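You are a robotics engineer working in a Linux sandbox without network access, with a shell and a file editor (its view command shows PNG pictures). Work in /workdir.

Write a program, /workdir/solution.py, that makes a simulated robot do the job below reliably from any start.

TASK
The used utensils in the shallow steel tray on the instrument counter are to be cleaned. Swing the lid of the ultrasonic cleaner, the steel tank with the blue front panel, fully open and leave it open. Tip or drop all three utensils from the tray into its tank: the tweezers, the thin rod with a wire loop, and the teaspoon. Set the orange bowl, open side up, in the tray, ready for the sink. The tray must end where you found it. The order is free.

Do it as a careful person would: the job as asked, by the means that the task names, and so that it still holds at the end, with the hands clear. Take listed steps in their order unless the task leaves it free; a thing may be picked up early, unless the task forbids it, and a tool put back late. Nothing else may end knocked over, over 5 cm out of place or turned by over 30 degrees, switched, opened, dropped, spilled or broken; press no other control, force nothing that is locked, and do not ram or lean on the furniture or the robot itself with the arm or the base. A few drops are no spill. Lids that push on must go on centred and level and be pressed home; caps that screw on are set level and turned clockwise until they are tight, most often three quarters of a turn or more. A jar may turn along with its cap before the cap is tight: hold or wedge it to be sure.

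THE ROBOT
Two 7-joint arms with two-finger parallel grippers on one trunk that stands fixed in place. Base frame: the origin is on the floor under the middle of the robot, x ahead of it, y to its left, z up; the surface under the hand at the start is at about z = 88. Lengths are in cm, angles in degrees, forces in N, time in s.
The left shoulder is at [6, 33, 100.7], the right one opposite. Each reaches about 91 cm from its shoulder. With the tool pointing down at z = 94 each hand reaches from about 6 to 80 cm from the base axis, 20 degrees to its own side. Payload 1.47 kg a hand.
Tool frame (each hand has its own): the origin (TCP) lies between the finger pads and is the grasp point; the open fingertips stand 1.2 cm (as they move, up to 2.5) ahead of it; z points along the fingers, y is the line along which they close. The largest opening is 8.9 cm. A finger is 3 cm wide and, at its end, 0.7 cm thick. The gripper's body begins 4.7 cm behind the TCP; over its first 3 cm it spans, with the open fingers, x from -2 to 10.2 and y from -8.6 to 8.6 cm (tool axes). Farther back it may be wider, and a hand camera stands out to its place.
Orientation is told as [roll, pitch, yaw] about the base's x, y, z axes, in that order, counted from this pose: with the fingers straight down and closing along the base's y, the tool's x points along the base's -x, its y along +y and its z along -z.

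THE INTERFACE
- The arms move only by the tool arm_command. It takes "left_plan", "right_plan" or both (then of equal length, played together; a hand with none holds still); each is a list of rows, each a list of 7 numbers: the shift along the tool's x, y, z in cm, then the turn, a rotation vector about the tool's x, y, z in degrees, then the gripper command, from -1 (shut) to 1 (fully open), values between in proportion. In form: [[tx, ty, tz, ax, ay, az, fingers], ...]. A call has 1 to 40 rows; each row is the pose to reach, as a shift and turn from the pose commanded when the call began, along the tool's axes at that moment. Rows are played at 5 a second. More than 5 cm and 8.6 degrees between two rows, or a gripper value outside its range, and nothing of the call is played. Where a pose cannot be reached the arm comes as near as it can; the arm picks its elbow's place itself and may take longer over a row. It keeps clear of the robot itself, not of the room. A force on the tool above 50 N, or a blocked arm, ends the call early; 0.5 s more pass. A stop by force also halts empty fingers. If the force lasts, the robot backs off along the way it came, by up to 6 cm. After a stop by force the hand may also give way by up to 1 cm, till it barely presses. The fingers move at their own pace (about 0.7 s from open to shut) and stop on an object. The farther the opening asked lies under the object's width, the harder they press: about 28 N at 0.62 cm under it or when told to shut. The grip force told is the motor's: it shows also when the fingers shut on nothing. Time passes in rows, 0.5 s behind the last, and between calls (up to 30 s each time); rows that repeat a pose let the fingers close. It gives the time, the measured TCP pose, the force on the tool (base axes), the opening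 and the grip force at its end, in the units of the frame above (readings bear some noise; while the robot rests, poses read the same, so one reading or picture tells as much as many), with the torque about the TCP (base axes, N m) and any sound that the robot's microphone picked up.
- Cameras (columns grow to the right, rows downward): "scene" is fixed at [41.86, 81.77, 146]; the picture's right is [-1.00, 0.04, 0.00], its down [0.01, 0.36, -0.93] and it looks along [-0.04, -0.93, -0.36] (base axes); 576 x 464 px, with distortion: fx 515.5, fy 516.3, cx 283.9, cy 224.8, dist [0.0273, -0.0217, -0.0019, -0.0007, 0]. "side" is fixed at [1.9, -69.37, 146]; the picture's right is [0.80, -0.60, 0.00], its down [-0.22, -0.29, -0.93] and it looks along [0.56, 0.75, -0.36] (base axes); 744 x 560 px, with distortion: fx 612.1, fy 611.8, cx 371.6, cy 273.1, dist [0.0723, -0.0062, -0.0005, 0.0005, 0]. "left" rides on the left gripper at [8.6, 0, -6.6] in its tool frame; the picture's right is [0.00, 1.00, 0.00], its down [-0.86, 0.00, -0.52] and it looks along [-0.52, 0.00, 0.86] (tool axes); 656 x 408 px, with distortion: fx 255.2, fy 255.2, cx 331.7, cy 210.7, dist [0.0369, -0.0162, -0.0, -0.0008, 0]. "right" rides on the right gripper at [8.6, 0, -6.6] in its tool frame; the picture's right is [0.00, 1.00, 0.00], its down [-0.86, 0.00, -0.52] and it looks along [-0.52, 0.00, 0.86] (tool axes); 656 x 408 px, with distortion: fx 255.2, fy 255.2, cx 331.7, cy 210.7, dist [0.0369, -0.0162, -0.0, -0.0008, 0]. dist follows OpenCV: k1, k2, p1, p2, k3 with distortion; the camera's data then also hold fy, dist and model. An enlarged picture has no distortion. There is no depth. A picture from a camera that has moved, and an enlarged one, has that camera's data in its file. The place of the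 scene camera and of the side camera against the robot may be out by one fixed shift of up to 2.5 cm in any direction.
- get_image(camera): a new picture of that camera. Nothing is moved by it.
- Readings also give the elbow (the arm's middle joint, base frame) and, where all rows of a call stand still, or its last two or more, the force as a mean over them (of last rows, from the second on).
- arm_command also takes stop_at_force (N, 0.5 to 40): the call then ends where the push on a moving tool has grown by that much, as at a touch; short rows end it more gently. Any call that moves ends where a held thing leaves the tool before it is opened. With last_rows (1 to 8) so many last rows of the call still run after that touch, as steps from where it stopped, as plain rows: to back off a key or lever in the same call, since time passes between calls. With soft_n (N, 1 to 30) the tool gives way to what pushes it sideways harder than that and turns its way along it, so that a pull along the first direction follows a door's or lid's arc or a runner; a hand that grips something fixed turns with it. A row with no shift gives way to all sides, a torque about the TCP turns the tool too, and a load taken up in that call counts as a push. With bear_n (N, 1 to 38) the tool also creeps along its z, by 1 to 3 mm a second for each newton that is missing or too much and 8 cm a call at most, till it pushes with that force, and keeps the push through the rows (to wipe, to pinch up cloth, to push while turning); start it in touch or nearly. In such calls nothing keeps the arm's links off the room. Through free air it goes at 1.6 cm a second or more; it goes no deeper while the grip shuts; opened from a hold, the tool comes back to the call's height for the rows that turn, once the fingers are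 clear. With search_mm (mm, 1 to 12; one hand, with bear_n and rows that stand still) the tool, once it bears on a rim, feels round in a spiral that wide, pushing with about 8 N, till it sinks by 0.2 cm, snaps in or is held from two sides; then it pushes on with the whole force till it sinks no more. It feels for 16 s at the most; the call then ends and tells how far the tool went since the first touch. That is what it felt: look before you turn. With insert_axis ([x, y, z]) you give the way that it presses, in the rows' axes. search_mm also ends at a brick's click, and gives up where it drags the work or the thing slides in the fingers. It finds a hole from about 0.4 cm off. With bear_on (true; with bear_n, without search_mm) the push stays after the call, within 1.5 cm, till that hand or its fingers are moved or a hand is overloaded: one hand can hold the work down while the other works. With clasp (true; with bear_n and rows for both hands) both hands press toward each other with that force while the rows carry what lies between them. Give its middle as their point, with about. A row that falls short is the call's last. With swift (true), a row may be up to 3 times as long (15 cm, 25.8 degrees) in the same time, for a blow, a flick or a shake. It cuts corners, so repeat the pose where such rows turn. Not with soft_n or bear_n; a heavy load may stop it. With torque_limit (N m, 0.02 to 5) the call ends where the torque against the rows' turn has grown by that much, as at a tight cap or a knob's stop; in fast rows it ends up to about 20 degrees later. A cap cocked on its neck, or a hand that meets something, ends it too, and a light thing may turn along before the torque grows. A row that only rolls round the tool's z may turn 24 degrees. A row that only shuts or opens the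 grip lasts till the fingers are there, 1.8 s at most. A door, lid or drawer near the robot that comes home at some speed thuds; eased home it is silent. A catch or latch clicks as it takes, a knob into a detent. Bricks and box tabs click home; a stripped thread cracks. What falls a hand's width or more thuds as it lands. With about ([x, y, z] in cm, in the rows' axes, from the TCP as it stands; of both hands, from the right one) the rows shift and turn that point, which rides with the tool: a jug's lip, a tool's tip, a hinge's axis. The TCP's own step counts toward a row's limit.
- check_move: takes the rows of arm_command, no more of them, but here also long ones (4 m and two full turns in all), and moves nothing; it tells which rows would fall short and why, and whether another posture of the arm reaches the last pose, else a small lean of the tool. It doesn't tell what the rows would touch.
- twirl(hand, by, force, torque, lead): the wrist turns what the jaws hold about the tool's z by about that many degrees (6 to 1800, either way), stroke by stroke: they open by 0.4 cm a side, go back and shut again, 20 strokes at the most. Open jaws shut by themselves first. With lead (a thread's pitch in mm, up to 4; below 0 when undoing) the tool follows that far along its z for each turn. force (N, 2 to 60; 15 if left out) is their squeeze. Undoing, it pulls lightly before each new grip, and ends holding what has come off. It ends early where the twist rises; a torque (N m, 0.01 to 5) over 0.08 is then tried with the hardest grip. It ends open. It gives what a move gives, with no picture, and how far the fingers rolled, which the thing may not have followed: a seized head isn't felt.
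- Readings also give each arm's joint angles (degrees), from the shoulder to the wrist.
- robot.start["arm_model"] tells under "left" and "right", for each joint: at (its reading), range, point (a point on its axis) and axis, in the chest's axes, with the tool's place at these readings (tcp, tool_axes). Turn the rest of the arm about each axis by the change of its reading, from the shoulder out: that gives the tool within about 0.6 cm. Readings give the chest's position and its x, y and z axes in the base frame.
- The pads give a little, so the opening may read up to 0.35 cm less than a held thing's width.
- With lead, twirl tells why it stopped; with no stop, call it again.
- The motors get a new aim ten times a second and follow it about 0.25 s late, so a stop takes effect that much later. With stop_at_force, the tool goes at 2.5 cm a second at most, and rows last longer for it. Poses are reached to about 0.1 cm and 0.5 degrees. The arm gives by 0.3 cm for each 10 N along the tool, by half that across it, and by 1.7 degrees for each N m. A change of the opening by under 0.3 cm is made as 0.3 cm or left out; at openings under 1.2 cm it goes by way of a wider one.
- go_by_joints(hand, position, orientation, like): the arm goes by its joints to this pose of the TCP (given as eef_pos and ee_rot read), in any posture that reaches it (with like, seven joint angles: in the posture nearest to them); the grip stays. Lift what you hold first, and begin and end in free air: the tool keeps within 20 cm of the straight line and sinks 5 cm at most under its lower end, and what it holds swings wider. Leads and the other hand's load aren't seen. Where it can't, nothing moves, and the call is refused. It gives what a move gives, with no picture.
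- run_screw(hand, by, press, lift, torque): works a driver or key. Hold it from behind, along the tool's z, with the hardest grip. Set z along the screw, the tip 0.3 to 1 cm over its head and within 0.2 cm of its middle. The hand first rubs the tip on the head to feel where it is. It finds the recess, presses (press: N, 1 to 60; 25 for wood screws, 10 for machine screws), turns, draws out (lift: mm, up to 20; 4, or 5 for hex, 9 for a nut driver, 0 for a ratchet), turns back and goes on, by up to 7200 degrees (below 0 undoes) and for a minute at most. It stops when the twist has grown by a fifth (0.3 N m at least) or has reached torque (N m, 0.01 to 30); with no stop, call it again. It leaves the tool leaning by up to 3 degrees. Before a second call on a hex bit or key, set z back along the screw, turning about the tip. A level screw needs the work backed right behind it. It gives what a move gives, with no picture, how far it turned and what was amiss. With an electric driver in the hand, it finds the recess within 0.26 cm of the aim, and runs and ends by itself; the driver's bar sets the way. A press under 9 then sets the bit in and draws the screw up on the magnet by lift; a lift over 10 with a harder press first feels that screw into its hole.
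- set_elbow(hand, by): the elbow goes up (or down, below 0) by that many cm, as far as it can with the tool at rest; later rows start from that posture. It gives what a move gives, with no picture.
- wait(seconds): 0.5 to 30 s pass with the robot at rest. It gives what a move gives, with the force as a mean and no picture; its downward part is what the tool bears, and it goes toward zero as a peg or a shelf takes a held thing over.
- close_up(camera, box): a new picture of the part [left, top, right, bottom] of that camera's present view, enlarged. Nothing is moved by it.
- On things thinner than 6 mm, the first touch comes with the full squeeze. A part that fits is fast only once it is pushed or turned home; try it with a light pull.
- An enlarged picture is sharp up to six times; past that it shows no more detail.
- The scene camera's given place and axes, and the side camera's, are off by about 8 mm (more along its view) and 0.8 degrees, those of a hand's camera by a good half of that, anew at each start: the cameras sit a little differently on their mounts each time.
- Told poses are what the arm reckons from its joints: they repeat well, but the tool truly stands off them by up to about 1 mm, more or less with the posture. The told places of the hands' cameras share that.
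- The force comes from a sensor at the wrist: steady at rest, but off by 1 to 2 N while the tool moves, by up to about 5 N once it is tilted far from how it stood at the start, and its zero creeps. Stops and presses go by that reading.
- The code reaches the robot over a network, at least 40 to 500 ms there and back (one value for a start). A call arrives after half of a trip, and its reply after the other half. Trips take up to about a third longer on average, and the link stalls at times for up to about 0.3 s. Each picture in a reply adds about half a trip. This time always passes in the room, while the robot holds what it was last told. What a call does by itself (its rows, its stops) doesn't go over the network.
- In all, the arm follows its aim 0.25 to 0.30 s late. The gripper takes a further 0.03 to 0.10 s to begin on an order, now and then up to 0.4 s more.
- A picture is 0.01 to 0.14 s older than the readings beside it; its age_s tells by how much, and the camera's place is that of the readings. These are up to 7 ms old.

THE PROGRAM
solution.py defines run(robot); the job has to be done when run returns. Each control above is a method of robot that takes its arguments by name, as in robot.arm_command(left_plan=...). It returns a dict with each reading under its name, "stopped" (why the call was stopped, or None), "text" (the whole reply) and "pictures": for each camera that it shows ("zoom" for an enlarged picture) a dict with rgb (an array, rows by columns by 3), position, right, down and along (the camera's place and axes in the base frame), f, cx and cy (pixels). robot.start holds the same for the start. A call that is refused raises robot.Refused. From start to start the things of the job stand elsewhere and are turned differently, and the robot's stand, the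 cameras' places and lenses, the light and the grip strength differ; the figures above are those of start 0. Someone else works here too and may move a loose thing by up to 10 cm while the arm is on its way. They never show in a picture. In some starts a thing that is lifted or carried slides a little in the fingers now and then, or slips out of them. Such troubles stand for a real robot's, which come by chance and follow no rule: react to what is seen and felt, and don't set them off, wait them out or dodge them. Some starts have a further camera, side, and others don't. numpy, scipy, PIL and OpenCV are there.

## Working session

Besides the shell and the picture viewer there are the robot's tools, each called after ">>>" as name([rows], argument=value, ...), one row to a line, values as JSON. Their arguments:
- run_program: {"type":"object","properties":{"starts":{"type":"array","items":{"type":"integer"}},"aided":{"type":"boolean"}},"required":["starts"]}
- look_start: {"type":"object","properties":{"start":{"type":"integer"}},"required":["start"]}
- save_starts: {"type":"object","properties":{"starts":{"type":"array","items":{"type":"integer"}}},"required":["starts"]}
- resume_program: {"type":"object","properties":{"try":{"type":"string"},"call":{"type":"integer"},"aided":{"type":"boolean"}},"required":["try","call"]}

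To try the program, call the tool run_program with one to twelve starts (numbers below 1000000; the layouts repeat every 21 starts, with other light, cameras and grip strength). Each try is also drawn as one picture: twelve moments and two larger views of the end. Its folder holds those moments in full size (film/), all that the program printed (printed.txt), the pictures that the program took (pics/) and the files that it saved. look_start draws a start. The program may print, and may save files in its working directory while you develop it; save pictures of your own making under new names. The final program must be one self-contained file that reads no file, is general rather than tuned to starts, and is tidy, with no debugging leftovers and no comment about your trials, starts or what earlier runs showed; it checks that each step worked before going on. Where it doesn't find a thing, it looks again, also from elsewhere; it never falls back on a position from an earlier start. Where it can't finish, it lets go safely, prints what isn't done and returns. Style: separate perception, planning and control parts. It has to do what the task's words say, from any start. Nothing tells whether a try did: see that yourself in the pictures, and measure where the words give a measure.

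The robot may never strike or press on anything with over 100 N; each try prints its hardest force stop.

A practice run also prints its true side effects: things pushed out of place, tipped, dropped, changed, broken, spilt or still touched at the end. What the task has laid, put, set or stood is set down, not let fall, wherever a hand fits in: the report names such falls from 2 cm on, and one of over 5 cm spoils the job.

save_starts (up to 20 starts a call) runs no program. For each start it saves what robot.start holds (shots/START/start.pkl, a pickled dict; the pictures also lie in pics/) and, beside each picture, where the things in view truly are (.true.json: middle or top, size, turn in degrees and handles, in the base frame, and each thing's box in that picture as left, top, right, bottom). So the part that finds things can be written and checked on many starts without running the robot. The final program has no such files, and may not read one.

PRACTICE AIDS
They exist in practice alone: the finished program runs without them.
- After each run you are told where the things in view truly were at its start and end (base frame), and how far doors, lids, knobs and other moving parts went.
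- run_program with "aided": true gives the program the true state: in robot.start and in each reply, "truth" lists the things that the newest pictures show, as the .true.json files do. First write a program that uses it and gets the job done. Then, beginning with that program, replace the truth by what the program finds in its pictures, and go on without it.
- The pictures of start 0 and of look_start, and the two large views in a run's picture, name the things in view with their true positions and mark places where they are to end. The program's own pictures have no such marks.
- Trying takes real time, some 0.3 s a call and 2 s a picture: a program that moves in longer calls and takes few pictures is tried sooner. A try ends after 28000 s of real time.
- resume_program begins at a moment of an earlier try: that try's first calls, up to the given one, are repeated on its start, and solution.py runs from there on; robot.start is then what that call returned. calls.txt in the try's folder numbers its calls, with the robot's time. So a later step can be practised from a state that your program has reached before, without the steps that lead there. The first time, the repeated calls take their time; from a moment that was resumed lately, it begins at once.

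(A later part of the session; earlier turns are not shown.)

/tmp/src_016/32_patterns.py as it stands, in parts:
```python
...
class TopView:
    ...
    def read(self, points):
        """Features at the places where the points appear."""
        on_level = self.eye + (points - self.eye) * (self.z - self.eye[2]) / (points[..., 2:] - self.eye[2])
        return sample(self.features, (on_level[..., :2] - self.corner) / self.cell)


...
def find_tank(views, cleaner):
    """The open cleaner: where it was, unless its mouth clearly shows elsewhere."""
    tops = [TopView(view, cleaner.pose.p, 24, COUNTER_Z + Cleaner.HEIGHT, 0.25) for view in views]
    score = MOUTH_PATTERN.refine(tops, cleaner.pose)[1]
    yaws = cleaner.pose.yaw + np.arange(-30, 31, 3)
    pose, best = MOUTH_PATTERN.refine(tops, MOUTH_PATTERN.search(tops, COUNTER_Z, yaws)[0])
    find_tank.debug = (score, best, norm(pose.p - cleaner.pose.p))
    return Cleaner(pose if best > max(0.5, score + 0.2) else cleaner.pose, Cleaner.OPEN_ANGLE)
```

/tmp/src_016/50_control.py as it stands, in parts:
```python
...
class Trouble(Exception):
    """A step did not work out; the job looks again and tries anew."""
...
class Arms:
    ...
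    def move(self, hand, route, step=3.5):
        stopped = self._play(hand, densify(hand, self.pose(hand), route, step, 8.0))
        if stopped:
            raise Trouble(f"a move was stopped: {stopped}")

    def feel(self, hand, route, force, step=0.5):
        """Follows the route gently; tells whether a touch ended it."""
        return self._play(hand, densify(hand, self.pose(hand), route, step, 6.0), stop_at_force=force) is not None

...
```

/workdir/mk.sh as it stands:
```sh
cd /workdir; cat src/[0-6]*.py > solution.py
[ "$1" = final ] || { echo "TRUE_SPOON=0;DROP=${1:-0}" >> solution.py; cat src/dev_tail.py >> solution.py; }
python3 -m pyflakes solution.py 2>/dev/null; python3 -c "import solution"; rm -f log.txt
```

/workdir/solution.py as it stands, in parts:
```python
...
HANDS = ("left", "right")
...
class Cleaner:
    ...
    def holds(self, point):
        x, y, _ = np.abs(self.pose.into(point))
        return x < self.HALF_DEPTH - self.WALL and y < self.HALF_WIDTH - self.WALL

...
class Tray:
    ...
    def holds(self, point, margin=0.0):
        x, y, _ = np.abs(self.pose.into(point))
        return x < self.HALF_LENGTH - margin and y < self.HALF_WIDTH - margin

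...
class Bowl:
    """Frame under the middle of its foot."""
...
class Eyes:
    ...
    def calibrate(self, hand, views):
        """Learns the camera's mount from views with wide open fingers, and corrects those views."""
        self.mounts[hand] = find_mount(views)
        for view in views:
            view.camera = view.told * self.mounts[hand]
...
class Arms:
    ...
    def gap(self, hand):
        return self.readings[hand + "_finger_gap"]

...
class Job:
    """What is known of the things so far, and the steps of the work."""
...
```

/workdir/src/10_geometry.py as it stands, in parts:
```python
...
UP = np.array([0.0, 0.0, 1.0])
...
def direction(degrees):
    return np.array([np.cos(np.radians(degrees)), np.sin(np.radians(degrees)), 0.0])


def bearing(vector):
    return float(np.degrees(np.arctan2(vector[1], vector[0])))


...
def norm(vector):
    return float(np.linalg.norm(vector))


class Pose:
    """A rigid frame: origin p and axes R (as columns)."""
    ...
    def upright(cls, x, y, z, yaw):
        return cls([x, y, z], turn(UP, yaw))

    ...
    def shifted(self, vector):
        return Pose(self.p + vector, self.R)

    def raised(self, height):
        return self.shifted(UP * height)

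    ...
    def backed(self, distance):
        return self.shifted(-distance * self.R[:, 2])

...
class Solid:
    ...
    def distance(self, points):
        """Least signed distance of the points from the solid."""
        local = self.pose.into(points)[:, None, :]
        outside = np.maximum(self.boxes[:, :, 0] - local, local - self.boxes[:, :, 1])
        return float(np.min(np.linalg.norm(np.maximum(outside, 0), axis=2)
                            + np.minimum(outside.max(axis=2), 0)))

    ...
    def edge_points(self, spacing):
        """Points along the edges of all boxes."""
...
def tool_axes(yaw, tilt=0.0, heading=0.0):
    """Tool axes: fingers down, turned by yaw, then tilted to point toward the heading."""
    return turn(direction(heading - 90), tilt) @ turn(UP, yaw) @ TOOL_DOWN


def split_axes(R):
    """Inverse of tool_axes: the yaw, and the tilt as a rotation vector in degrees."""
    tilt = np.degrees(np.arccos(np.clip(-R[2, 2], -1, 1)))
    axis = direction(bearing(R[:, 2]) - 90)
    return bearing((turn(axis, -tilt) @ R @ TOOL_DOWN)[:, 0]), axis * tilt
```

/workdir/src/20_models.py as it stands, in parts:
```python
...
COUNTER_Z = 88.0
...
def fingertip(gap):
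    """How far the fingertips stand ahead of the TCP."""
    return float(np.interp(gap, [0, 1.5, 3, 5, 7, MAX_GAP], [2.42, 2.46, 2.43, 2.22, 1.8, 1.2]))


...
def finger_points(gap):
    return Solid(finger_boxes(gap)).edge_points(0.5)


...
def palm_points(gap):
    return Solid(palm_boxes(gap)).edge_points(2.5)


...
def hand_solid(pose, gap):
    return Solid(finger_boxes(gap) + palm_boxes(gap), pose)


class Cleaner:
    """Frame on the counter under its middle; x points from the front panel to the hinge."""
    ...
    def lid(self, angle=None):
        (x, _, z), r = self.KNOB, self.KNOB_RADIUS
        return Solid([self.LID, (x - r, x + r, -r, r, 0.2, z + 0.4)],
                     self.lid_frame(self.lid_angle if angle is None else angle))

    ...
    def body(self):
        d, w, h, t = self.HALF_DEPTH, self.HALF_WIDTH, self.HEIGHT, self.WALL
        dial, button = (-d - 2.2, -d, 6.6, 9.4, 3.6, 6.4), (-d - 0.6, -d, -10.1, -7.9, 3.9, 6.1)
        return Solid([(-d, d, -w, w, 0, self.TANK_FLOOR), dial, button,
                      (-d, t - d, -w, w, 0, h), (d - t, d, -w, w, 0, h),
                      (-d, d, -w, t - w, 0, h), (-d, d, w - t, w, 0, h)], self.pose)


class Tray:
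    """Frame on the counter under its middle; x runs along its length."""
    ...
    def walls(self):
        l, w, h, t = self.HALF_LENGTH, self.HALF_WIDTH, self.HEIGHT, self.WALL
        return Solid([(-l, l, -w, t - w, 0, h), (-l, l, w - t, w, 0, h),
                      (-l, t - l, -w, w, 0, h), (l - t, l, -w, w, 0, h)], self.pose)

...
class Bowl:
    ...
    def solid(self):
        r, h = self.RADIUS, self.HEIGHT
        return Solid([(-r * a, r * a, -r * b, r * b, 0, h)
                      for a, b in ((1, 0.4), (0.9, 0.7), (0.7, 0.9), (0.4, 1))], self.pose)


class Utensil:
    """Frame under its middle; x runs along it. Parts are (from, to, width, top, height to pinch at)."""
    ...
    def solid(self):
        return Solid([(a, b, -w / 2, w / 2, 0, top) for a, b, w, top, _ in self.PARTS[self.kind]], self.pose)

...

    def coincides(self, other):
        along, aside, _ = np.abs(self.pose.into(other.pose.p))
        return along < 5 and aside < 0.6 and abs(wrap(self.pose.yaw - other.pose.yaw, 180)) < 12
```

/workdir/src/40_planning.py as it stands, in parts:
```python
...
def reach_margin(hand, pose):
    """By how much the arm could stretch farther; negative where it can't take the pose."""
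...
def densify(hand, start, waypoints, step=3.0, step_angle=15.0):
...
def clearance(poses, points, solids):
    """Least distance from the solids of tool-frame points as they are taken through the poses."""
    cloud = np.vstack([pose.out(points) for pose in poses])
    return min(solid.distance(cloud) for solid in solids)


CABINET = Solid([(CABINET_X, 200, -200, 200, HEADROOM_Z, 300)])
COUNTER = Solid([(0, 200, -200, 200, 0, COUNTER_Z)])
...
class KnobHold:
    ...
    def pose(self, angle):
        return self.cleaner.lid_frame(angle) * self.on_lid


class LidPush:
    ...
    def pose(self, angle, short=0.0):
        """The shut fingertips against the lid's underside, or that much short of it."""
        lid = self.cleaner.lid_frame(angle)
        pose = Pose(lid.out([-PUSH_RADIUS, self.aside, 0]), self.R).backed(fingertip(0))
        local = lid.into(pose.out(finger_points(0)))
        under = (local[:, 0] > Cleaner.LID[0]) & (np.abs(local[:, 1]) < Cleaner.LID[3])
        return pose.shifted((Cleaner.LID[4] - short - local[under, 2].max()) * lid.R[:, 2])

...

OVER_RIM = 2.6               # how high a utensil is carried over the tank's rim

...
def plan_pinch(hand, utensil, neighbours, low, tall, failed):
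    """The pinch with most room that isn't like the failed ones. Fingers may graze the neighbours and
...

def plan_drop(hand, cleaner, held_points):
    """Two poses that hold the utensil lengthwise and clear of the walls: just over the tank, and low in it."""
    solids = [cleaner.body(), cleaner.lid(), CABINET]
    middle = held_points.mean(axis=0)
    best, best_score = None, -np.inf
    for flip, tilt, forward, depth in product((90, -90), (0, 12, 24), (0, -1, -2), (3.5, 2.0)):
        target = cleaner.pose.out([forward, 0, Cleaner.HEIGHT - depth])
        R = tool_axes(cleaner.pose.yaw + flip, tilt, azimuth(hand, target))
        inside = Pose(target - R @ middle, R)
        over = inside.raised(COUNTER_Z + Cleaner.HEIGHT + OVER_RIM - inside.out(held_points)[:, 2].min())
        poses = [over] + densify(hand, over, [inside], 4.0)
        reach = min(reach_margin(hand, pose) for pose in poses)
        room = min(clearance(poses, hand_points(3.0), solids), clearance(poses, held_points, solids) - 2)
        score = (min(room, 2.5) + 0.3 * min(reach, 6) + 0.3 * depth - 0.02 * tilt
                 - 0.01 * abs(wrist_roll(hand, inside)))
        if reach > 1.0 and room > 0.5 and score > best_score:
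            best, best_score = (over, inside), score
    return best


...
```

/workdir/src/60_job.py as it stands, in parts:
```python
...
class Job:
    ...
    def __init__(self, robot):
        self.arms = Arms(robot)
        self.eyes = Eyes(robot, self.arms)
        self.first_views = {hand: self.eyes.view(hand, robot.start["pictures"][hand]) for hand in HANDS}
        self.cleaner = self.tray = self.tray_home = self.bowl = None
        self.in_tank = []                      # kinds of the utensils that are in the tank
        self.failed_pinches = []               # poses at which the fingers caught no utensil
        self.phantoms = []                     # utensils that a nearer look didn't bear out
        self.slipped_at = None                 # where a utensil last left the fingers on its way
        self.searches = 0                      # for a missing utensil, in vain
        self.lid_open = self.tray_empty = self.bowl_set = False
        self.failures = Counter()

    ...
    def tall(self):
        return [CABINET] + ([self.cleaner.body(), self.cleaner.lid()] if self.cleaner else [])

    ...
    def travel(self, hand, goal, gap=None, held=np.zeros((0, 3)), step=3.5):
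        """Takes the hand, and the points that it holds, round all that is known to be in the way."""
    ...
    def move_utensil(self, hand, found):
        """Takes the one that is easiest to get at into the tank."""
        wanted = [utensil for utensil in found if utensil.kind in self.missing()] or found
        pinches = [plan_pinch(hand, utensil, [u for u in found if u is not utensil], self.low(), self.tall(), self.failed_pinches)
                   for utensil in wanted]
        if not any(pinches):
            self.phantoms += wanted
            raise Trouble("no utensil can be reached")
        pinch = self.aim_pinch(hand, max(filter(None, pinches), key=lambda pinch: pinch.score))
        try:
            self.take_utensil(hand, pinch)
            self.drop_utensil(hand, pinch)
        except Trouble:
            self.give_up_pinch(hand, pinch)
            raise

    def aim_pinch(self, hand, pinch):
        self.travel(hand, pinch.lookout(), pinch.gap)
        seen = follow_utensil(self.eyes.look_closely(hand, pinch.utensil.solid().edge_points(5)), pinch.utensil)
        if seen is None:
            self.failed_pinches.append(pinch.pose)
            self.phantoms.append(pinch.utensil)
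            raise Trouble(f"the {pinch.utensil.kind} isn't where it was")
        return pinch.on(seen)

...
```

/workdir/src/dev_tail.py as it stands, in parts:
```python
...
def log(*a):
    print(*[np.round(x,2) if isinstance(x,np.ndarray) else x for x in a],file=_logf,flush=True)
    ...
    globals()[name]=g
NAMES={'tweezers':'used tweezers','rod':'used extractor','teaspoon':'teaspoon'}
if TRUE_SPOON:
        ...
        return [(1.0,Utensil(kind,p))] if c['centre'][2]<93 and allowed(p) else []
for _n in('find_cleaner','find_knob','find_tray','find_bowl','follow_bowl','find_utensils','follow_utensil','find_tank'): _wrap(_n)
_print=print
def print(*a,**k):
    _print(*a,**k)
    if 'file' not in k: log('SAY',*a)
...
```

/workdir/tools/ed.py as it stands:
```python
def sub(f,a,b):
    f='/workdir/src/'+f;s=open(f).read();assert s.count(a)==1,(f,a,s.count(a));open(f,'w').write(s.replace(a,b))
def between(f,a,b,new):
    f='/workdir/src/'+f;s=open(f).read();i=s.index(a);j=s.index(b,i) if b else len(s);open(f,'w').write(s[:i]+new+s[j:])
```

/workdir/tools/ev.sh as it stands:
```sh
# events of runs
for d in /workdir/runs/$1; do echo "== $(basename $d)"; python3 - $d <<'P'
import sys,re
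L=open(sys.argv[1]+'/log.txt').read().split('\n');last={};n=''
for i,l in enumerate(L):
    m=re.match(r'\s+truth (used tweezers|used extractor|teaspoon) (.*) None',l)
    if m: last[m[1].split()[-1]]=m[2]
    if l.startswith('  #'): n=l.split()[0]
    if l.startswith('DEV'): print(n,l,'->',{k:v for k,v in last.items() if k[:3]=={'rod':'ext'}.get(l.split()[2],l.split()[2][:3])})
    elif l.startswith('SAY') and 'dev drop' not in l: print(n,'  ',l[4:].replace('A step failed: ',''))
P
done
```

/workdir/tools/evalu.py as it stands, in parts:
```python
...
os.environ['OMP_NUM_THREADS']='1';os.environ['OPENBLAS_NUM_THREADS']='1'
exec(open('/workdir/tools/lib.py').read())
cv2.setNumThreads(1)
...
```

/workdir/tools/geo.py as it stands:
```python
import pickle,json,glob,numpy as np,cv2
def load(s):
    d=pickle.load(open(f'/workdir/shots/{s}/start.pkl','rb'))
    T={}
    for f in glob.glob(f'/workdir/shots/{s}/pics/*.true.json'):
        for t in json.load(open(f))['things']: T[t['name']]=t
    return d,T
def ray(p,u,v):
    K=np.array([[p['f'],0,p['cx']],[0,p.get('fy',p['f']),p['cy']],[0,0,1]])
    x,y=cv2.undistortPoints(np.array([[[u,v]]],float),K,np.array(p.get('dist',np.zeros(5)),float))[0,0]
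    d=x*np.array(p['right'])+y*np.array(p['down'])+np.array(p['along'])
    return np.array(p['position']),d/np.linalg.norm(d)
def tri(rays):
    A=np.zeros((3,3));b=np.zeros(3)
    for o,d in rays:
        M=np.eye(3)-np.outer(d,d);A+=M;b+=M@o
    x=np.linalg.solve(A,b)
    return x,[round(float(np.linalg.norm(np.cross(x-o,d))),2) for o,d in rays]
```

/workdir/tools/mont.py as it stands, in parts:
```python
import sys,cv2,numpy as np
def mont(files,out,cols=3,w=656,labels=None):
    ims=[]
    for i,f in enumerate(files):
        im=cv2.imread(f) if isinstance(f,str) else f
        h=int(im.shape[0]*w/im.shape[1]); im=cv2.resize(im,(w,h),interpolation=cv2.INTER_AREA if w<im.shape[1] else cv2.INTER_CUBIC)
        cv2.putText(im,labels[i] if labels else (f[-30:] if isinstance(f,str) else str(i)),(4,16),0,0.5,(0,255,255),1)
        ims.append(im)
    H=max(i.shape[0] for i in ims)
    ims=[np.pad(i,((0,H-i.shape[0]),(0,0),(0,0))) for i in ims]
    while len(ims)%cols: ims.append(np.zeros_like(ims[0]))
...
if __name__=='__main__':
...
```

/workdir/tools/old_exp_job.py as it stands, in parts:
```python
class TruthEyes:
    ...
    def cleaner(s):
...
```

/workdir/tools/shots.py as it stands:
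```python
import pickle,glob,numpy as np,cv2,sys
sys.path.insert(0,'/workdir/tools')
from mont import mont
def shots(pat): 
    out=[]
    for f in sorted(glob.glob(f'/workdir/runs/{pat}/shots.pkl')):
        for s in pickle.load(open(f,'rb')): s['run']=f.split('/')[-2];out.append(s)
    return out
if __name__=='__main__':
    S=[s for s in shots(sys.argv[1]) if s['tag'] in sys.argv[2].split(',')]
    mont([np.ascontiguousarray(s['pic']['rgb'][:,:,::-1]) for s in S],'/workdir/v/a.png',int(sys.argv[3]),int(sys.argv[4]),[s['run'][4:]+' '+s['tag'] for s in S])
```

```bash
cd /workdir; cat > /tmp/b.py <<'E'
exec(open('tools/lib.py').read())
tray=Tray(Pose.upright(34,-5,88,90));cl=Cleaner(Pose.upright(58,-5,88,0),100)
low=[tray.walls()];tall=[CABINET,cl.body(),cl.lid()]
for kind in Utensil.PARTS:
    out=[]
    for d in (0.4,0.7,1.0,1.3,1.6,1.9,2.2,3):
        u=Utensil(kind,Pose.upright(34-6.2+d,-5,88.4,90));t=time.time()
        p=plan_pinch('right',u,[],low,tall,[])
        out.append((d,p and (round(float(p.score),2),round(hand_solid(p.pose,p.gap).distance(tray.walls().edge_points(.3)),2),round(norm(split_axes(p.pose.R)[1])))))
    print(kind,out,round(time.time()-t,2))
    out=[]
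    for d in (1,2,3,4,5,6,7):
        u=Utensil(kind,Pose.upright(58-8.3-d,-5,88,90))
        p=plan_pinch('right',u,[],low,tall,[])
        out.append((d,p and (round(float(p.score),2),round(norm(split_axes(p.pose.R)[1])))))
    print('   foot',out)
E
python3 /tmp/b.py
```

```text
tweezers [(0.4, None), (0.7, None), (1.0, (-1.88, -0.3, 23)), (1.3, (-1.74, -0.31, 23)), (1.6, (-1.19, -0.21, 12)), (1.9, (-0.31, 0.08, 12)), (2.2, (0.07, 0.26, 6)), (3, (0.4, 0.6, 0))] 0.13
   foot [(1, None), (2, None), (3, None), (4, None), (5, None), (6, (-0.27, 12)), (7, (-0.45, 0))]
rod [(0.4, None), (0.7, (-2.63, -0.65, 6)), (1.0, (-1.99, -0.58, 0)), (1.3, (-1.99, -0.57, 0)), (1.6, (-1.09, -0.27, 0)), (1.9, (-0.19, 0.02, 0)), (2.2, (0.11, 0.32, 0)), (3, (0.4, 0.8, 0))] 0.07
   foot [(1, None), (2, None), (3, None), (4, None), (5, None), (6, (-0.79, 6)), (7, (-0.22, 0))]
teaspoon [(0.4, (-1.54, -0.35, 26)), (0.7, (-1.07, -0.19, 26)), (1.0, (-0.68, -0.06, 26)), (1.3, (-0.28, 0.07, 26)), (1.6, (-0.11, 0.21, 26)), (1.9, (0.03, 0.32, 26)), (2.2, (0.18, 0.36, 12)), (3, (0.4, 0.8, 0))] 0.08
   foot [(1, None), (2, None), (3, None), (4, (-0.2, 26)), (5, (0.04, 20)), (6, (0.14, 20)), (7, (-0.06, 6))]
```

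```bash
cd /workdir; cat > /tmp/e.py <<'E'
exec(open('tools/ed.py').read())
sub('32_patterns.py','max(0.5, score + 0.2)','max(0.5, score + 0.25)')
sub('40_planning.py','''def plan_drop(''','''def plan_drag(hand, utensil, low, tall):
    """For a utensil that lies too near a wall to be pinched: a route that brings the shut fingertips
    over it, and the shift that draws it into the open. None if there is no such wall or no such way."""
    def openness(point):
        return [solid.distance([point + UP]) / need for solids, need in ((low, 2.6), (tall, 6.5)) for solid in solids]

    def room(poses):
        return min(clearance(poses, finger_points(0), low) + 0.15, clearance(poses, finger_points(0), tall) - 0.1,
                   clearance(poses, palm_points(0), low + tall + [COUNTER]) - 0.5,
                   *(reach_margin(hand, pose) - 1.5 for pose in poses))

    place, top = utensil.pose.p, utensil.height(0.0)
    if min(openness(place)) >= 1 or place[2] > COUNTER_Z + Tray.HEIGHT:
        return None
    wall = (low + tall)[np.argmin(openness(place))]
    ways = [direction(wall.pose.yaw + angle) for angle in (0, 90, 180, 270)]
    away = max(ways, key=lambda way: wall.distance([place + UP + 0.1 * way]))
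    shifts = [length * way for length in (2.5, 5, 8, 12, 16, 20) for way in ways if min(openness(place + length * way)) >= 1]
    for short, lean, yaw in product(np.arange(-0.9, 0.7, 0.15), (0, 25, 42, 48), (0, 180, 90, 270)):
        R = tool_axes(bearing(away) + yaw, lean, bearing(-away))
        claw = min(finger_points(0) @ R.T, key=lambda point: point @ (UP + 0.05 * away))
        press = Pose(place + (short - claw @ away) * away + (top - claw[2]) * UP, R)
        hover = press.raised(0.3)
        route = [hover.shifted(0.6 * away).backed(6), hover.shifted(0.6 * away), hover]
        if room([press]) > 0 and room(densify(hand, route[0], route[1:], 1.0)) > 0:
            for shift in shifts:
                if room(densify(hand, press, [press.shifted(shift)], 1.0)) > 0:
                    return route, shift
    return None


def plan_drop(''')
sub('40_planning.py','''OVER_RIM = 2.6 ''','''POOR_PINCH = -0.6            # below this score a utensil is better drawn away from a wall first
OVER_RIM = 2.6 ''')
sub('20_models.py','''    def coincides(''','''    def height(self, along):
        return max(top for a, b, _, top, _ in self.PARTS[self.kind] if a <= along <= b)

    def coincides(''')
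between('60_job.py','        if not any(pinches):','        try:\n            self.take_utensil','''        pinch = max(filter(None, pinches), key=lambda pinch: pinch.score, default=None)
        if (pinch is None or pinch.score < POOR_PINCH) and any(self.drag_utensil(hand, utensil) for utensil in wanted):
            return
        if pinch is None:
            self.phantoms += wanted
            raise Trouble("no utensil can be reached")
        pinch = self.aim_pinch(hand, pinch)
''')
sub('60_job.py','''    def aim_pinch(''','''    def drag_utensil(self, hand, utensil):
        """Draws it away from a wall under the fingertips; tells whether there was need and a way."""
        plan = self.drags < 8 and plan_drag(hand, utensil, self.low(), self.tall())
        if not plan:
            return False
        arms, (route, shift) = self.arms, plan
        self.drags += 1
        self.travel(hand, route[0], 0)
        if not arms.feel(hand, route[1:], 4):
            arms.feel(hand, [arms.pose(hand).raised(-0.4 - utensil.height(0.0))], 2, 0.1)
            arms.feel(hand, [arms.pose(hand).shifted(shift)], 8)
        self.slipped_at = arms.pose(hand).out([0, 0, fingertip(0)])
        arms.move(hand, [arms.pose(hand).raised(1.5), arms.pose(hand).raised(1.5).backed(5)], 1.2)
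        return True

    def aim_pinch(''')
sub('60_job.py','''        self.lid_open = self.tray_empty''','''        self.drags = 0
        self.lid_open = self.tray_empty''')
E
python3 /tmp/e.py; cat > /tmp/b.py <<'E'
exec(open('tools/lib.py').read())
tray=Tray(Pose.upright(34,-5,88,90));cl=Cleaner(Pose.upright(58,-5,88,0),100)
low=[tray.walls()];tall=[CABINET,cl.body(),cl.lid()]
def show(u,p):
    if not p: return None
    r,s=p;y,t=split_axes(r[-1].R);return (round(y),round(norm(t)),s.round(1).tolist()[:2],round(float(r[-1].out([0,0,2.42])[0]-u.pose.p[0]),2))
for kind in Utensil.PARTS:
    out=[];t=time.time()
    for d in (0.4,0.7,1.0,1.6,2.2,3):
        u=Utensil(kind,Pose.upright(34-6.2+d,-5,88.4,90))
        out.append((d,show(u,plan_drag('right',u,low,tall))))
    print(kind,out,round(time.time()-t,2))
    for cx in (58,54,52):
        cl=Cleaner(Pose.upright(cx,-5,88,0),100);tall=[CABINET,cl.body(),cl.lid()]
        out=[];t=time.time()
        for d in (0.4,0.7,1,1.5,2,3,4,5):
            u=Utensil(kind,Pose.upright(cx-8.3-d,-5,88,90))
            if u.pose.p[0]>40.8: out.append((d,show(u,plan_drag('right',u,low,tall))))
        print('   foot gap',round(cx-8.3-40.5,1),out,round(time.time()-t,2))
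E
python3 /tmp/b.py
```

```text
tweezers [(0.4, (0, 0, [2.5, -0.0], 0.65)), (0.7, (0, 0, [2.5, -0.0], 0.65)), (1.0, (0, 0, [2.5, -0.0], 0.65)), (1.6, (0, 0, [2.5, -0.0], 0.65)), (2.2, (0, 0, [2.5, -0.0], 0.65)), (3, None)] 0.09
   foot gap 9.2 [(0.4, None), (0.7, None), (1, None), (1.5, None), (2, None), (3, (180, 48, [-12.0, 0.0], 1.34)), (4, (180, 48, [-12.0, 0.0], 1.94)), (5, (0, 25, [-8.0, 0.0], 2.3))] 3.2
   foot gap 5.2 [(0.4, None), (0.7, (-90, 42, [-8.0, 0.0], -0.06)), (1, (-90, 42, [-8.0, 0.0], 0.24)), (1.5, (-90, 42, [-8.0, 0.0], 0.84)), (2, (-90, 42, [-8.0, 0.0], 1.29)), (3, (180, 48, [-8.0, 0.0], 1.34)), (4, None)] 3.49
   foot gap 3.2 [(0.4, None), (0.7, None), (1, None), (1.5, None), (2, (-90, 48, [-5.0, 0.0], 1.38))] 5.06
rod [(0.4, (0, 0, [2.5, -0.0], 0.65)), (0.7, (0, 0, [2.5, -0.0], 0.65)), (1.0, (0, 0, [2.5, -0.0], 0.65)), (1.6, (0, 0, [2.5, -0.0], 0.65)), (2.2, (0, 0, [2.5, -0.0], 0.65)), (3, None)] 0.07
   foot gap 9.2 [(0.4, None), (0.7, None), (1, None), (1.5, None), (2, None), (3, (180, 48, [-12.0, 0.0], 1.34)), (4, (180, 48, [-12.0, 0.0], 1.94)), (5, (0, 25, [-8.0, 0.0], 2.3))] 2.47
   foot gap 5.2 [(0.4, None), (0.7, None), (1, None), (1.5, None), (2, None), (3, (180, 48, [-8.0, 0.0], 1.34)), (4, None)] 3.37
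   foot gap 3.2 [(0.4, None), (0.7, None), (1, None), (1.5, None), (2, (-90, 48, [-5.0, 0.0], 1.38))] 4.38
teaspoon [(0.4, (0, 0, [2.5, -0.0], 0.65)), (0.7, (0, 0, [2.5, -0.0], 0.65)), (1.0, (0, 0, [2.5, -0.0], 0.65)), (1.6, (0, 0, [2.5, -0.0], 0.65)), (2.2, (0, 0, [2.5, -0.0], 0.65)), (3, None)] 0.07
   foot gap 9.2 [(0.4, None), (0.7, (-90, 42, [-12.0, 0.0], -0.06)), (1, (-90, 42, [-12.0, 0.0], 0.24)), (1.5, (-90, 42, [-12.0, 0.0], 0.84)), (2, (-90, 42, [-12.0, 0.0], 1.29)), (3, (-90, 42, [-12.0, 0.0], 1.44)), (4, (-90, 42, [-12.0, 0.0], 1.44)), (5, (0, 25, [-8.0, 0.0], 2.3))] 1.29
   foot gap 5.2 [(0.4, None), (0.7, (-90, 48, [-8.0, 0.0], 0.03)), (1, (-90, 48, [-8.0, 0.0], 0.33)), (1.5, (-90, 42, [-8.0, 0.0], 0.84)), (2, (-90, 48, [-8.0, 0.0], 1.38)), (3, (-90, 42, [-8.0, 0.0], 1.44)), (4, None)] 1.46
   foot gap 3.2 [(0.4, None), (0.7, (-90, 42, [-8.0, 0.0], -0.06)), (1, (-90, 42, [-8.0, 0.0], 0.24)), (1.5, (-90, 42, [-8.0, 0.0], 0.84)), (2, (-90, 48, [-5.0, 0.0], 1.38))] 1.12
```

```bash
cd /workdir; cat > /tmp/e.py <<'E'
exec(open('tools/ed.py').read())
sub('40_planning.py','''        return min(clearance(poses, finger_points(0), low) + 0.15, clearance(poses, finger_points(0), tall) - 0.1,
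                   clearance(poses, palm_points(0), low + tall + [COUNTER]) - 0.5,
''','''        return min(clearance(poses, finger_points(0), low + tall) - 0.11,
                   clearance(poses, palm_points(0), low + tall + [COUNTER]) - 0.6,
''')
sub('40_planning.py','''                    return route, shift''','''                    return route + [hover.shifted(-0.25 * away)], shift''')
E
python3 /tmp/e.py;python3 /tmp/b.py
```

```text
tweezers [(0.4, (0, 0, [2.5, -0.0], 1.15)), (0.7, (0, 0, [2.5, -0.0], 0.85)), (1.0, (0, 0, [2.5, -0.0], 0.55)), (1.6, (0, 0, [2.5, -0.0], 0.4)), (2.2, (0, 0, [2.5, -0.0], 0.4)), (3, None)] 0.32
   foot gap 9.2 [(0.4, None), (0.7, None), (1, None), (1.5, None), (2, None), (3, (180, 48, [-0.0, -20.0], 1.44)), (4, (180, 48, [-0.0, -20.0], 2.19)), (5, (-90, 25, [0.0, 20.0], 1.8))] 2.02
   foot gap 5.2 [(0.4, None), (0.7, None), (1, None), (1.5, None), (2, None), (3, (180, 48, [-0.0, -20.0], 1.44)), (4, None)] 2.09
   foot gap 3.2 [(0.4, None), (0.7, None), (1, None), (1.5, None), (2, None)] 1.03
rod [(0.4, (0, 0, [2.5, -0.0], 1.15)), (0.7, (0, 0, [2.5, -0.0], 0.85)), (1.0, (0, 0, [2.5, -0.0], 0.55)), (1.6, (0, 0, [2.5, -0.0], 0.4)), (2.2, (0, 0, [2.5, -0.0], 0.4)), (3, None)] 0.22
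   foot gap 9.2 [(0.4, None), (0.7, None), (1, None), (1.5, None), (2, None), (3, (180, 48, [-0.0, -20.0], 1.44)), (4, (180, 48, [-0.0, -20.0], 2.19)), (5, (-90, 25, [0.0, 20.0], 1.8))] 1.53
   foot gap 5.2 [(0.4, None), (0.7, None), (1, None), (1.5, None), (2, None), (3, None), (4, None)] 1.63
   foot gap 3.2 [(0.4, None), (0.7, None), (1, None), (1.5, None), (2, None)] 1.03
teaspoon [(0.4, (0, 0, [2.5, -0.0], 1.15)), (0.7, (0, 0, [2.5, -0.0], 0.85)), (1.0, (0, 0, [2.5, -0.0], 0.55)), (1.6, (0, 0, [2.5, -0.0], 0.4)), (2.2, (0, 0, [2.5, -0.0], 0.4)), (3, None)] 0.22
   foot gap 9.2 [(0.4, None), (0.7, None), (1, (-90, 42, [-0.0, -20.0], 0.34)), (1.5, (-90, 42, [-0.0, -20.0], 0.94)), (2, (-90, 42, [-0.0, -20.0], 1.39)), (3, (180, 48, [-0.0, -20.0], 1.44)), (4, (180, 48, [-0.0, -20.0], 2.19)), (5, (-90, 25, [0.0, 20.0], 1.8))] 2.76
   foot gap 5.2 [(0.4, None), (0.7, None), (1, None), (1.5, None), (2, None), (3, (180, 48, [-0.0, -20.0], 1.44)), (4, None)] 8.97
   foot gap 3.2 [(0.4, None), (0.7, None), (1, None), (1.5, None), (2, None)] 1.08
```

```bash
cd /workdir; cat > /tmp/e.py <<'E'
exec(open('tools/ed.py').read())
sub('40_planning.py','''        return min(clearance(poses, finger_points(0), low + tall) - 0.11,
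                   clearance(poses, palm_points(0), low + tall + [COUNTER]) - 0.6,
''','''        return min(clearance(poses, finger_points(0), low + tall) - 0.11,
                   clearance(poses, palm_points(0), low + tall + [COUNTER]) - 0.2,
''')
sub('40_planning.py','(0, 25, 42, 48), (0, 180, 90, 270)','(0, 25, 37, 45), (0, 180, 90, 270)')
E
python3 /tmp/e.py;python3 /tmp/b.py; sh tools/ev.sh '017_start[67][47]' | head -40; sed -n 128,140p runs/017_start67/calls.txt | cut -c1-150
```

```text
tweezers [(0.4, (0, 0, [2.5, -0.0], 1.15)), (0.7, (0, 0, [2.5, -0.0], 0.85)), (1.0, (0, 0, [2.5, -0.0], 0.55)), (1.6, (0, 0, [2.5, -0.0], 0.4)), (2.2, (0, 0, [2.5, -0.0], 0.4)), (3, None)] 0.36
   foot gap 9.2 [(0.4, None), (0.7, (-90, 37, [-0.0, -20.0], 0.23)), (1, (-90, 37, [-0.0, -20.0], 0.53)), (1.5, (-90, 37, [-0.0, -20.0], 0.98)), (2, (-90, 37, [-0.0, -20.0], 1.43)), (3, (-90, 37, [-0.0, -20.0], 1.73)), (4, (-90, 25, [-0.0, -20.0], 1.8)), (5, (-90, 25, [0.0, 20.0], 1.8))] 2.02
   foot gap 5.2 [(0.4, None), (0.7, (-90, 37, [-0.0, -20.0], 0.23)), (1, (-90, 37, [-0.0, -20.0], 0.53)), (1.5, (-90, 37, [-0.0, -20.0], 0.98)), (2, (-90, 37, [-0.0, -20.0], 1.43)), (3, (-90, 37, [-0.0, -20.0], 1.73)), (4, None)] 2.72
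   foot gap 3.2 [(0.4, None), (0.7, None), (1, None), (1.5, None), (2, None)] 1.22
rod [(0.4, (0, 0, [2.5, -0.0], 1.15)), (0.7, (0, 0, [2.5, -0.0], 0.85)), (1.0, (0, 0, [2.5, -0.0], 0.55)), (1.6, (0, 0, [2.5, -0.0], 0.4)), (2.2, (0, 0, [2.5, -0.0], 0.4)), (3, None)] 0.22
   foot gap 9.2 [(0.4, None), (0.7, (-90, 37, [-0.0, -20.0], 0.23)), (1, (-90, 37, [-0.0, -20.0], 0.53)), (1.5, (-90, 37, [-0.0, -20.0], 0.98)), (2, (-90, 37, [-0.0, -20.0], 1.43)), (3, (-90, 37, [-0.0, -20.0], 1.73)), (4, (-90, 25, [-0.0, -20.0], 1.8)), (5, (-90, 25, [0.0, 20.0], 1.8))] 1.3
   foot gap 5.2 [(0.4, None), (0.7, (-90, 37, [-0.0, -20.0], 0.23)), (1, (-90, 37, [-0.0, -20.0], 0.53)), (1.5, (-90, 37, [-0.0, -20.0], 0.98)), (2, (-90, 37, [-0.0, -20.0], 1.43)), (3, (-90, 37, [-0.0, -20.0], 1.73)), (4, None)] 1.94
   foot gap 3.2 [(0.4, None), (0.7, None), (1, None), (1.5, None), (2, None)] 1.27
teaspoon [(0.4, (0, 0, [2.5, -0.0], 1.15)), (0.7, (0, 0, [2.5, -0.0], 0.85)), (1.0, (0, 0, [2.5, -0.0], 0.55)), (1.6, (0, 0, [2.5, -0.0], 0.4)), (2.2, (0, 0, [2.5, -0.0], 0.4)), (3, None)] 0.28
   foot gap 9.2 [(0.4, None), (0.7, (-90, 45, [-0.0, -20.0], 0.16)), (1, (-90, 45, [-0.0, -20.0], 0.46)), (1.5, (-90, 37, [-0.0, -20.0], 0.98)), (2, (-90, 37, [-0.0, -20.0], 1.43)), (3, (-90, 37, [-0.0, -20.0], 1.73)), (4, (-90, 25, [-0.0, -20.0], 1.8)), (5, (-90, 25, [0.0, 20.0], 1.8))] 2.1
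   foot gap 5.2 [(0.4, None), (0.7, (-90, 45, [-0.0, -20.0], 0.16)), (1, (-90, 45, [-0.0, -20.0], 0.46)), (1.5, (-90, 37, [-0.0, -20.0], 0.98)), (2, (-90, 37, [-0.0, -20.0], 1.43)), (3, (-90, 37, [-0.0, -20.0], 1.73)), (4, None)] 2.02
   foot gap 3.2 [(0.4, None), (0.7, None), (1, None), (1.5, None), (2, None)] 1.1
== 017_start64
#48 DEV drop tweezers [ 41.56  -4.68 107.3 ] -> {'tweezers': '[37.3, -2.3, 89.8] 17.0 94'}
#87 DEV drop teaspoon [ 48.56  -6.68 115.1 ] -> {'teaspoon': '[52.0, -8.4, 88.7] 91.0 13'}
#106 DEV drop rod [ 40.67  -5.64 114.2 ] -> {'extractor': '[40.8, -5.7, 88.7] 85.0 0'}
#136    no utensil can be reached.
#144    no utensil can be reached.
#152    no utensil can be reached.
#160    no utensil can be reached.
#168    no utensil can be reached.
#176    no utensil can be reached.
#184    no utensil can be reached.
#192    no utensil can be reached.
#200    no utensil can be reached.
#208    no utensil can be reached.
#216    no utensil can be reached.
#224    no utensil can be reached.
#232    no utensil can be reached.
#281    the bowl wasn't found.
#306    Not done: the teaspoon isn't known to be in the tank.
== 017_start67
#48 DEV drop tweezers [3.6660e+01 1.0000e-01 1.1415e+02] -> {'tweezers': '[34.4, 1.2, 89.2] 3.0 5'}
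#87 DEV drop rod [ 40.87  -7.5  112.85] -> {'extractor': '[44.5, -9.3, 88.3] 76.0 180'}
#106 DEV drop teaspoon [ 36.84  -7.55 114.68] -> {'teaspoon': '[34.8, -6.1, 90.1] -179.0 14'}
#136    no utensil can be reached.
#144    no utensil can be reached.
#152    no utensil can be reached.
#160    no utensil can be reached.
#168    no utensil can be reached.
#176    no utensil can be reached.
#184    no utensil can be reached.
#192    no utensil can be reached.
#200    no utensil can be reached.
#208    no utensil can be reached.
#216    no utensil can be reached.
#224    no utensil can be reached.
#232    no utensil can be reached.
#261    Not done: the rod isn't known to be in the tank.
== 017_start74
#48 DEV drop tweezers [ 46.15 -11.27 114.15] -> {'tweezers': '[43.5, -27.4, 88.4] 114.0 0'}
#67 DEV drop teaspoon [ 37.94 -10.88 114.31] -> {'teaspoon': '[41.6, -16.7, 89.9] 79.0 171'}
128 248.3 s arm_command
129 249.7 s arm_command
130 249.8 s close_up
131 259.8 s arm_command
132 259.9 s close_up
133 268.5 s arm_command
134 268.6 s close_up
135 275.5 s arm_command
136 275.6 s close_up
137 281.9 s arm_command
138 281.9 s close_up
139 292.8 s arm_command
140 292.9 s close_up
```

```bash
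cd /workdir; cat > tools/mkres.py <<'E'
# usage: mkres.py run:call ...   appends a dev hook that restores the job's state for resumed runs
import sys,re,ast
R={}
for a in sys.argv[1:]:
    run,call=a.split(':');L=open(f'/workdir/runs/{run}/log.txt').read().split('\n');st=dict(z={},slip=None)
    t=float([l for l in open(f'/workdir/runs/{run}/calls.txt') if l.split()[0]==call][0].split()[1])
    for l in L:
        if l.startswith('  #') and int(l.split()[0][1:])>int(call): break
        m=re.match(r"SEE (find_tank|find_tray|find_bowl) (\(.*\))",l)
        if m: st[m[1]]=ast.literal_eval(m[2])[1:3]
        m=re.match(r'\s+truth (used tweezers|used extractor|teaspoon) (\[.*\])',l)
        if m: st['z'][{'used tweezers':'tweezers','used extractor':'rod'}.get(m[1],m[1])]=ast.literal_eval(m[2])
    R[t]=st;print(a,t,st)
open('/workdir/solution.py','a').write('\nRESUME=%r\n'%R+'''
_init=Job.__init__
def _i(s,robot):
    st=min(RESUME.items(),key=lambda kv:abs(kv[0]-robot.start['t']))[1]
    robot.start=dict(robot.start,pictures={h:robot.get_image(camera=h)['pictures'][h] for h in HANDS})
    _init(s,robot)
    for h in HANDS:
        if s.arms.gap(h)>8.7: s.eyes.calibrate(h,[s.first_views[h]])
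    P=lambda k:Pose.upright(*st[k][0],st[k][1])
    s.cleaner=Cleaner(P('find_tank'),100.);s.tray=s.tray_home=Tray(P('find_tray'));s.bowl=Bowl(P('find_bowl'));s.lid_open=True
    s.in_tank=[k for k,c in st['z'].items() if c[2]>96 and s.cleaner.holds(c)]
Job.__init__=_i
if SKIP_BOWL: Job.set_bowl=lambda s:setattr(s,'bowl_set',True)
'''.replace('SKIP_BOWL','1'))
E
sed -i "s/'follow_utensil','find_tank'): _wrap(_n)/'follow_utensil','find_tank'): _wrap(_n)\n_pd=plan_drag\ndef plan_drag(*a):\n    r=_pd(*a);log('PLAN drag',_show(a[1]),r and (r[0][-1].p,split_axes(r[0][-1].R),r[1]));return r/" src/dev_tail.py
grep -n "no utensil" runs/017_start74/log.txt | head -1; grep -B8 -m1 "no utensil" runs/017_start74/log.txt | cut -c1-140
sh mk.sh 0; python3 tools/mkres.py 017_start67:136 017_start64:136 017_start74:143
```

```text
235:SAY A step failed: no utensil can be reached.
SEE find_utensils [] [0.66 0.66 0.68]
  #140 296.0 r 13 [39.74, -10.14, 106.09] [0, 0, -180] F [0.0, -0.8, 0.8] g 8.88 q [41, -14, -6, 116, -2, 78, 36] 
  #141 close_up right [183, 83, 455, 241]
SEE find_tray ('Tray', [39.09, -10.09, 88.0], 89.9) [0.79 0.35 0.28]
SEE find_utensils [] [0.65 0.63 0.51]
  #142 303.5 r 6 [47.23, -13.2, 119.91] [0, 31, -154] F [0.4, -0.1, 0.1] g 8.88 q [44, -26, -14, 115, -10, 60, 7] 
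  #143 close_up right [225, 109, 427, 312]
SEE find_utensils [('rod', [52.14, -16.0, 88.0], 76.4)] [1.44]
SAY A step failed: no utensil can be reached.
017_start67:136 275.6 {'z': {'tweezers': [56.0, -7.5, 97.9], 'rod': [44.5, -9.3, 88.3], 'teaspoon': [53.5, -7.9, 98.1]}, 'slip': None, 'find_tray': ([34.0, -0.04, 88.0], 89.9), 'find_bowl': ([40.3, 21.98, 88.0], 0.0), 'find_tank': ([54.31, -7.59, 88.0], -13.7)}
017_start64:136 274.4 {'z': {'tweezers': [60.1, -7.3, 97.9], 'rod': [61.0, -8.4, 97.7], 'teaspoon': [52.0, -8.4, 88.7]}, 'slip': None, 'find_tray': ([38.84, -5.16, 88.0], 88.1), 'find_bowl': ([35.27, 15.53, 88.0], 0.0), 'find_tank': ([61.71, -8.56, 88.0], -6.1)}
017_start74:143 303.6 {'z': {'tweezers': [61.1, -14.9, 98.0], 'rod': [52.0, -16.2, 88.3], 'teaspoon': [62.4, -16.9, 97.9]}, 'slip': None, 'find_tray': ([39.09, -10.09, 88.0], 89.9), 'find_bowl': ([36.71, 19.26, 88.0], 0.0), 'find_tank': ([62.33, -16.22, 88.0], -12.2)}
```

>>> resume_program(try="017_start67", call=136, aided=true)

```text
start 67: the program ran to its end; ended at 875 s after 206 calls; force stops 0; side effects: used tweezers was dropped, not set down; teaspoon was dropped, not set down; picture: runs/019_start67/film.png
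truly, at the start (base frame, cm): ultrasonic cleaner lid middle [54.3, -7.5, 106.5], turned to -0.0 degrees (shut 0.0, open 100.0); used tweezers middle [36.5, 0.0, 88.8], turned 93.0 degrees; ultrasonic cleaner middle [54.4, -7.5, 97.0], turned -103.0 degrees; used extractor middle [31.5, 0.0, 88.7], turned 93.0 degrees; teaspoon middle [29.5, 0.0, 89.1], turned 90.0 degrees; orange mask bowl middle [40.2, 22.2, 90.6], turned 53.0 degrees; used instrument tray middle [34.0, 0.0, 89.2], turned 90.0 degrees; ultrasonic cleaner start button middle [44.1, -14.3, 93.0], slid to -0.0 (shut 0.0, open 0.2)
truly, at the end (base frame, cm): 
truly, parts that move: ultrasonic cleaner lid turns from 0 (shut) to 100 (open) degrees: -0 at the start, -0 to 100 on the way, 100 at the end; ultrasonic cleaner start button slides from 0 (shut) to 2 (open) mm: -0 at the start, -0 to -0 on the way, -0 at the end; ultrasonic cleaner minutes dial turns from 0 (shut) to 120 (open) degrees: 0 at the start, 0 to 0 on the way, 0 at the end; tap spout turns from 0 (shut) to 60 (open) degrees: 0 at the start, 0 to 0 on the way, 0 at the end; pouch sealer seconds dial turns from 0 (shut) to 120 (open) degrees: 0 at the start, 0 to 0 on the way, 0 at the end; disinfectant spray trigger turns from 0 (shut) to 20 (open) degrees: -0 at the start, -0 to -0 on the way, -0 at the end; instrument counter tray door turns from 0 (shut) to 100 (open) degrees: 0 at the start, 0 to 0 on the way, 0 at the end; hot tap turns from 0 (shut) to 85 (open) degrees: 0 at the start, 0 to 0 on the way, 0 at the end
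A step failed: the rod isn't where it was.
A step failed: a utensil is nowhere to be seen.
A step failed: a utensil is nowhere to be seen.
Not done: the rod isn't known to be in the tank.
```

>>> resume_program(try="017_start64", call=136, aided=true)

```text
start 64: the program ran to its end; ended at 1381 s after 318 calls; force stops 0; side effects: teaspoon was dropped, not set down; picture: runs/020_start64/film.png
truly, at the start (base frame, cm): ultrasonic cleaner lid middle [61.7, -8.7, 106.5], turned to -0.0 degrees (shut 0.0, open 100.0); used tweezers middle [41.5, -5.0, 88.8], turned 93.0 degrees; ultrasonic cleaner middle [61.8, -8.7, 97.0], turned -97.0 degrees; used extractor middle [36.5, -5.0, 88.7], turned 93.0 degrees; teaspoon middle [34.5, -5.0, 89.1], turned 90.0 degrees; orange mask bowl middle [35.1, 15.5, 90.6], turned 46.0 degrees; used instrument tray middle [39.0, -5.0, 89.2], turned 90.0 degrees; ultrasonic cleaner minutes dial middle [53.4, 0.3, 93.0], turned to 0.0 degrees (shut 0.0, open 120.0)
truly, at the end (base frame, cm): ultrasonic cleaner lid middle [71.7, -9.8, 115.1], turned to 100.0 degrees (shut 0.0, open 100.0); used tweezers middle [60.1, -7.3, 97.9], turned 87.0 degrees; ultrasonic cleaner middle [61.8, -8.7, 97.0], turned -97.0 degrees; used extractor middle [61.0, -8.4, 97.7], turned 84.0 degrees; teaspoon middle [51.8, -8.5, 88.7], turned 90.0 degrees; orange mask bowl middle [35.1, 15.5, 90.6], turned 46.0 degrees; used instrument tray middle [38.9, -6.2, 89.2], turned 86.0 degrees; tweezers pouch middle [46.0, 39.0, 88.5], turned -90.0 degrees; extractor pouch middle [46.0, 50.0, 88.5], turned -86.0 degrees; pouch sealer seconds dial middle [54.5, 57.3, 93.8], turned to 0.0 degrees (shut 0.0, open 120.0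); ultrasonic cleaner start button middle [52.4, -16.7, 93.0], slid to -0.0 (shut 0.0, open 0.2)
truly, parts that move: ultrasonic cleaner lid turns from 0 (shut) to 100 (open) degrees: -0 at the start, -0 to 100 on the way, 100 at the end; ultrasonic cleaner minutes dial turns from 0 (shut) to 120 (open) degrees: 0 at the start, 0 to 0 on the way, 0 at the end; ultrasonic cleaner start button slides from 0 (shut) to 2 (open) mm: -0 at the start, -0 to -0 on the way, -0 at the end; pouch sealer seconds dial turns from 0 (shut) to 120 (open) degrees: 0 at the start, 0 to 0 on the way, 0 at the end; disinfectant spray trigger turns from 0 (shut) to 20 (open) degrees: -0 at the start, -0 to -0 on the way, -0 at the end; instrument counter tray door turns from 0 (shut) to 100 (open) degrees: 0 at the start, 0 to 0 on the way, 0 at the end; tap spout turns from 0 (shut) to 60 (open) degrees: 0 at the start, 0 to 0 on the way, 0 at the end
A step failed: no utensil can be reached.
A step failed: no utensil can be reached.
A step failed: no utensil can be reached.
A step failed: no utensil can be reached.
A step failed: a finger came down on something beside the teaspoon.
A step failed: no utensil can be reached.
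A step failed: a utensil is nowhere to be seen.
A step failed: the fingers missed the teaspoon.
A step failed: a utensil is nowhere to be seen.
Not done: the teaspoon isn't known to be in the tank.
```

>>> resume_program(try="017_start74", call=143, aided=true)

```text
start 74: the program ran to its end; ended at 1116 s after 248 calls; force stops 0; side effects: none; picture: runs/021_start74/film.png
truly, at the start (base frame, cm): ultrasonic cleaner lid middle [62.3, -16.1, 106.5], turned to -0.0 degrees (shut 0.0, open 100.0); used tweezers middle [41.5, -10.0, 88.8], turned 93.0 degrees; ultrasonic cleaner middle [62.4, -16.2, 97.0], turned -102.0 degrees; used extractor middle [36.5, -10.0, 88.7], turned 93.0 degrees; teaspoon middle [34.5, -10.0, 89.1], turned 90.0 degrees; orange mask bowl middle [36.6, 19.4, 90.6], turned 106.0 degrees; used instrument tray middle [39.0, -10.0, 89.2], turned 90.0 degrees
truly, at the end (base frame, cm): ultrasonic cleaner lid middle [72.1, -18.3, 115.1], turned to 100.0 degrees (shut 0.0, open 100.0); used tweezers middle [61.0, -14.8, 98.0], turned -80.0 degrees; ultrasonic cleaner middle [62.4, -16.2, 97.0], turned -102.0 degrees; used extractor middle [51.8, -17.8, 88.3], turned 78.0 degrees; teaspoon middle [62.4, -16.9, 97.9], turned 74.0 degrees; orange mask bowl middle [36.6, 19.4, 90.6], turned 106.0 degrees; used instrument tray middle [39.0, -10.0, 89.2], turned 90.0 degrees; tweezers pouch middle [46.0, 34.0, 88.5], turned -90.0 degrees; ultrasonic cleaner start button middle [52.3, -23.2, 93.0], slid to -0.0 (shut 0.0, open 0.2); pouch sealer seconds dial middle [54.5, 52.3, 93.8], turned to 0.0 degrees (shut 0.0, open 120.0); extractor pouch middle [46.0, 45.0, 88.5], turned -86.0 degrees
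truly, parts that move: ultrasonic cleaner lid turns from 0 (shut) to 100 (open) degrees: -0 at the start, -0 to 100 on the way, 100 at the end; ultrasonic cleaner minutes dial turns from 0 (shut) to 120 (open) degrees: 0 at the start, 0 to 0 on the way, 0 at the end; ultrasonic cleaner start button slides from 0 (shut) to 2 (open) mm: -0 at the start, -0 to -0 on the way, -0 at the end; pouch sealer seconds dial turns from 0 (shut) to 120 (open) degrees: 0 at the start, 0 to 0 on the way, 0 at the end; disinfectant spray trigger turns from 0 (shut) to 20 (open) degrees: -0 at the start, -0 to -0 on the way, -0 at the end; instrument counter tray door turns from 0 (shut) to 100 (open) degrees: 0 at the start, 0 to 0 on the way, 0 at the end; instrument counter pouch top drawer slides from 0 (shut) to 368 (open) mm: 0 at the start, 0 to 0 on the way, 0 at the end; hot tap turns from 0 (shut) to 85 (open) degrees: 0 at the start, 0 to 0 on the way, 0 at the end
A step failed: no utensil can be reached.
A step failed: the rod isn't where it was.
A step failed: the rod isn't where it was.
A step failed: the rod isn't where it was.
A step failed: a utensil is nowhere to be seen.
A step failed: a utensil is nowhere to be seen.
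Not done: the rod isn't known to be in the tank.
```

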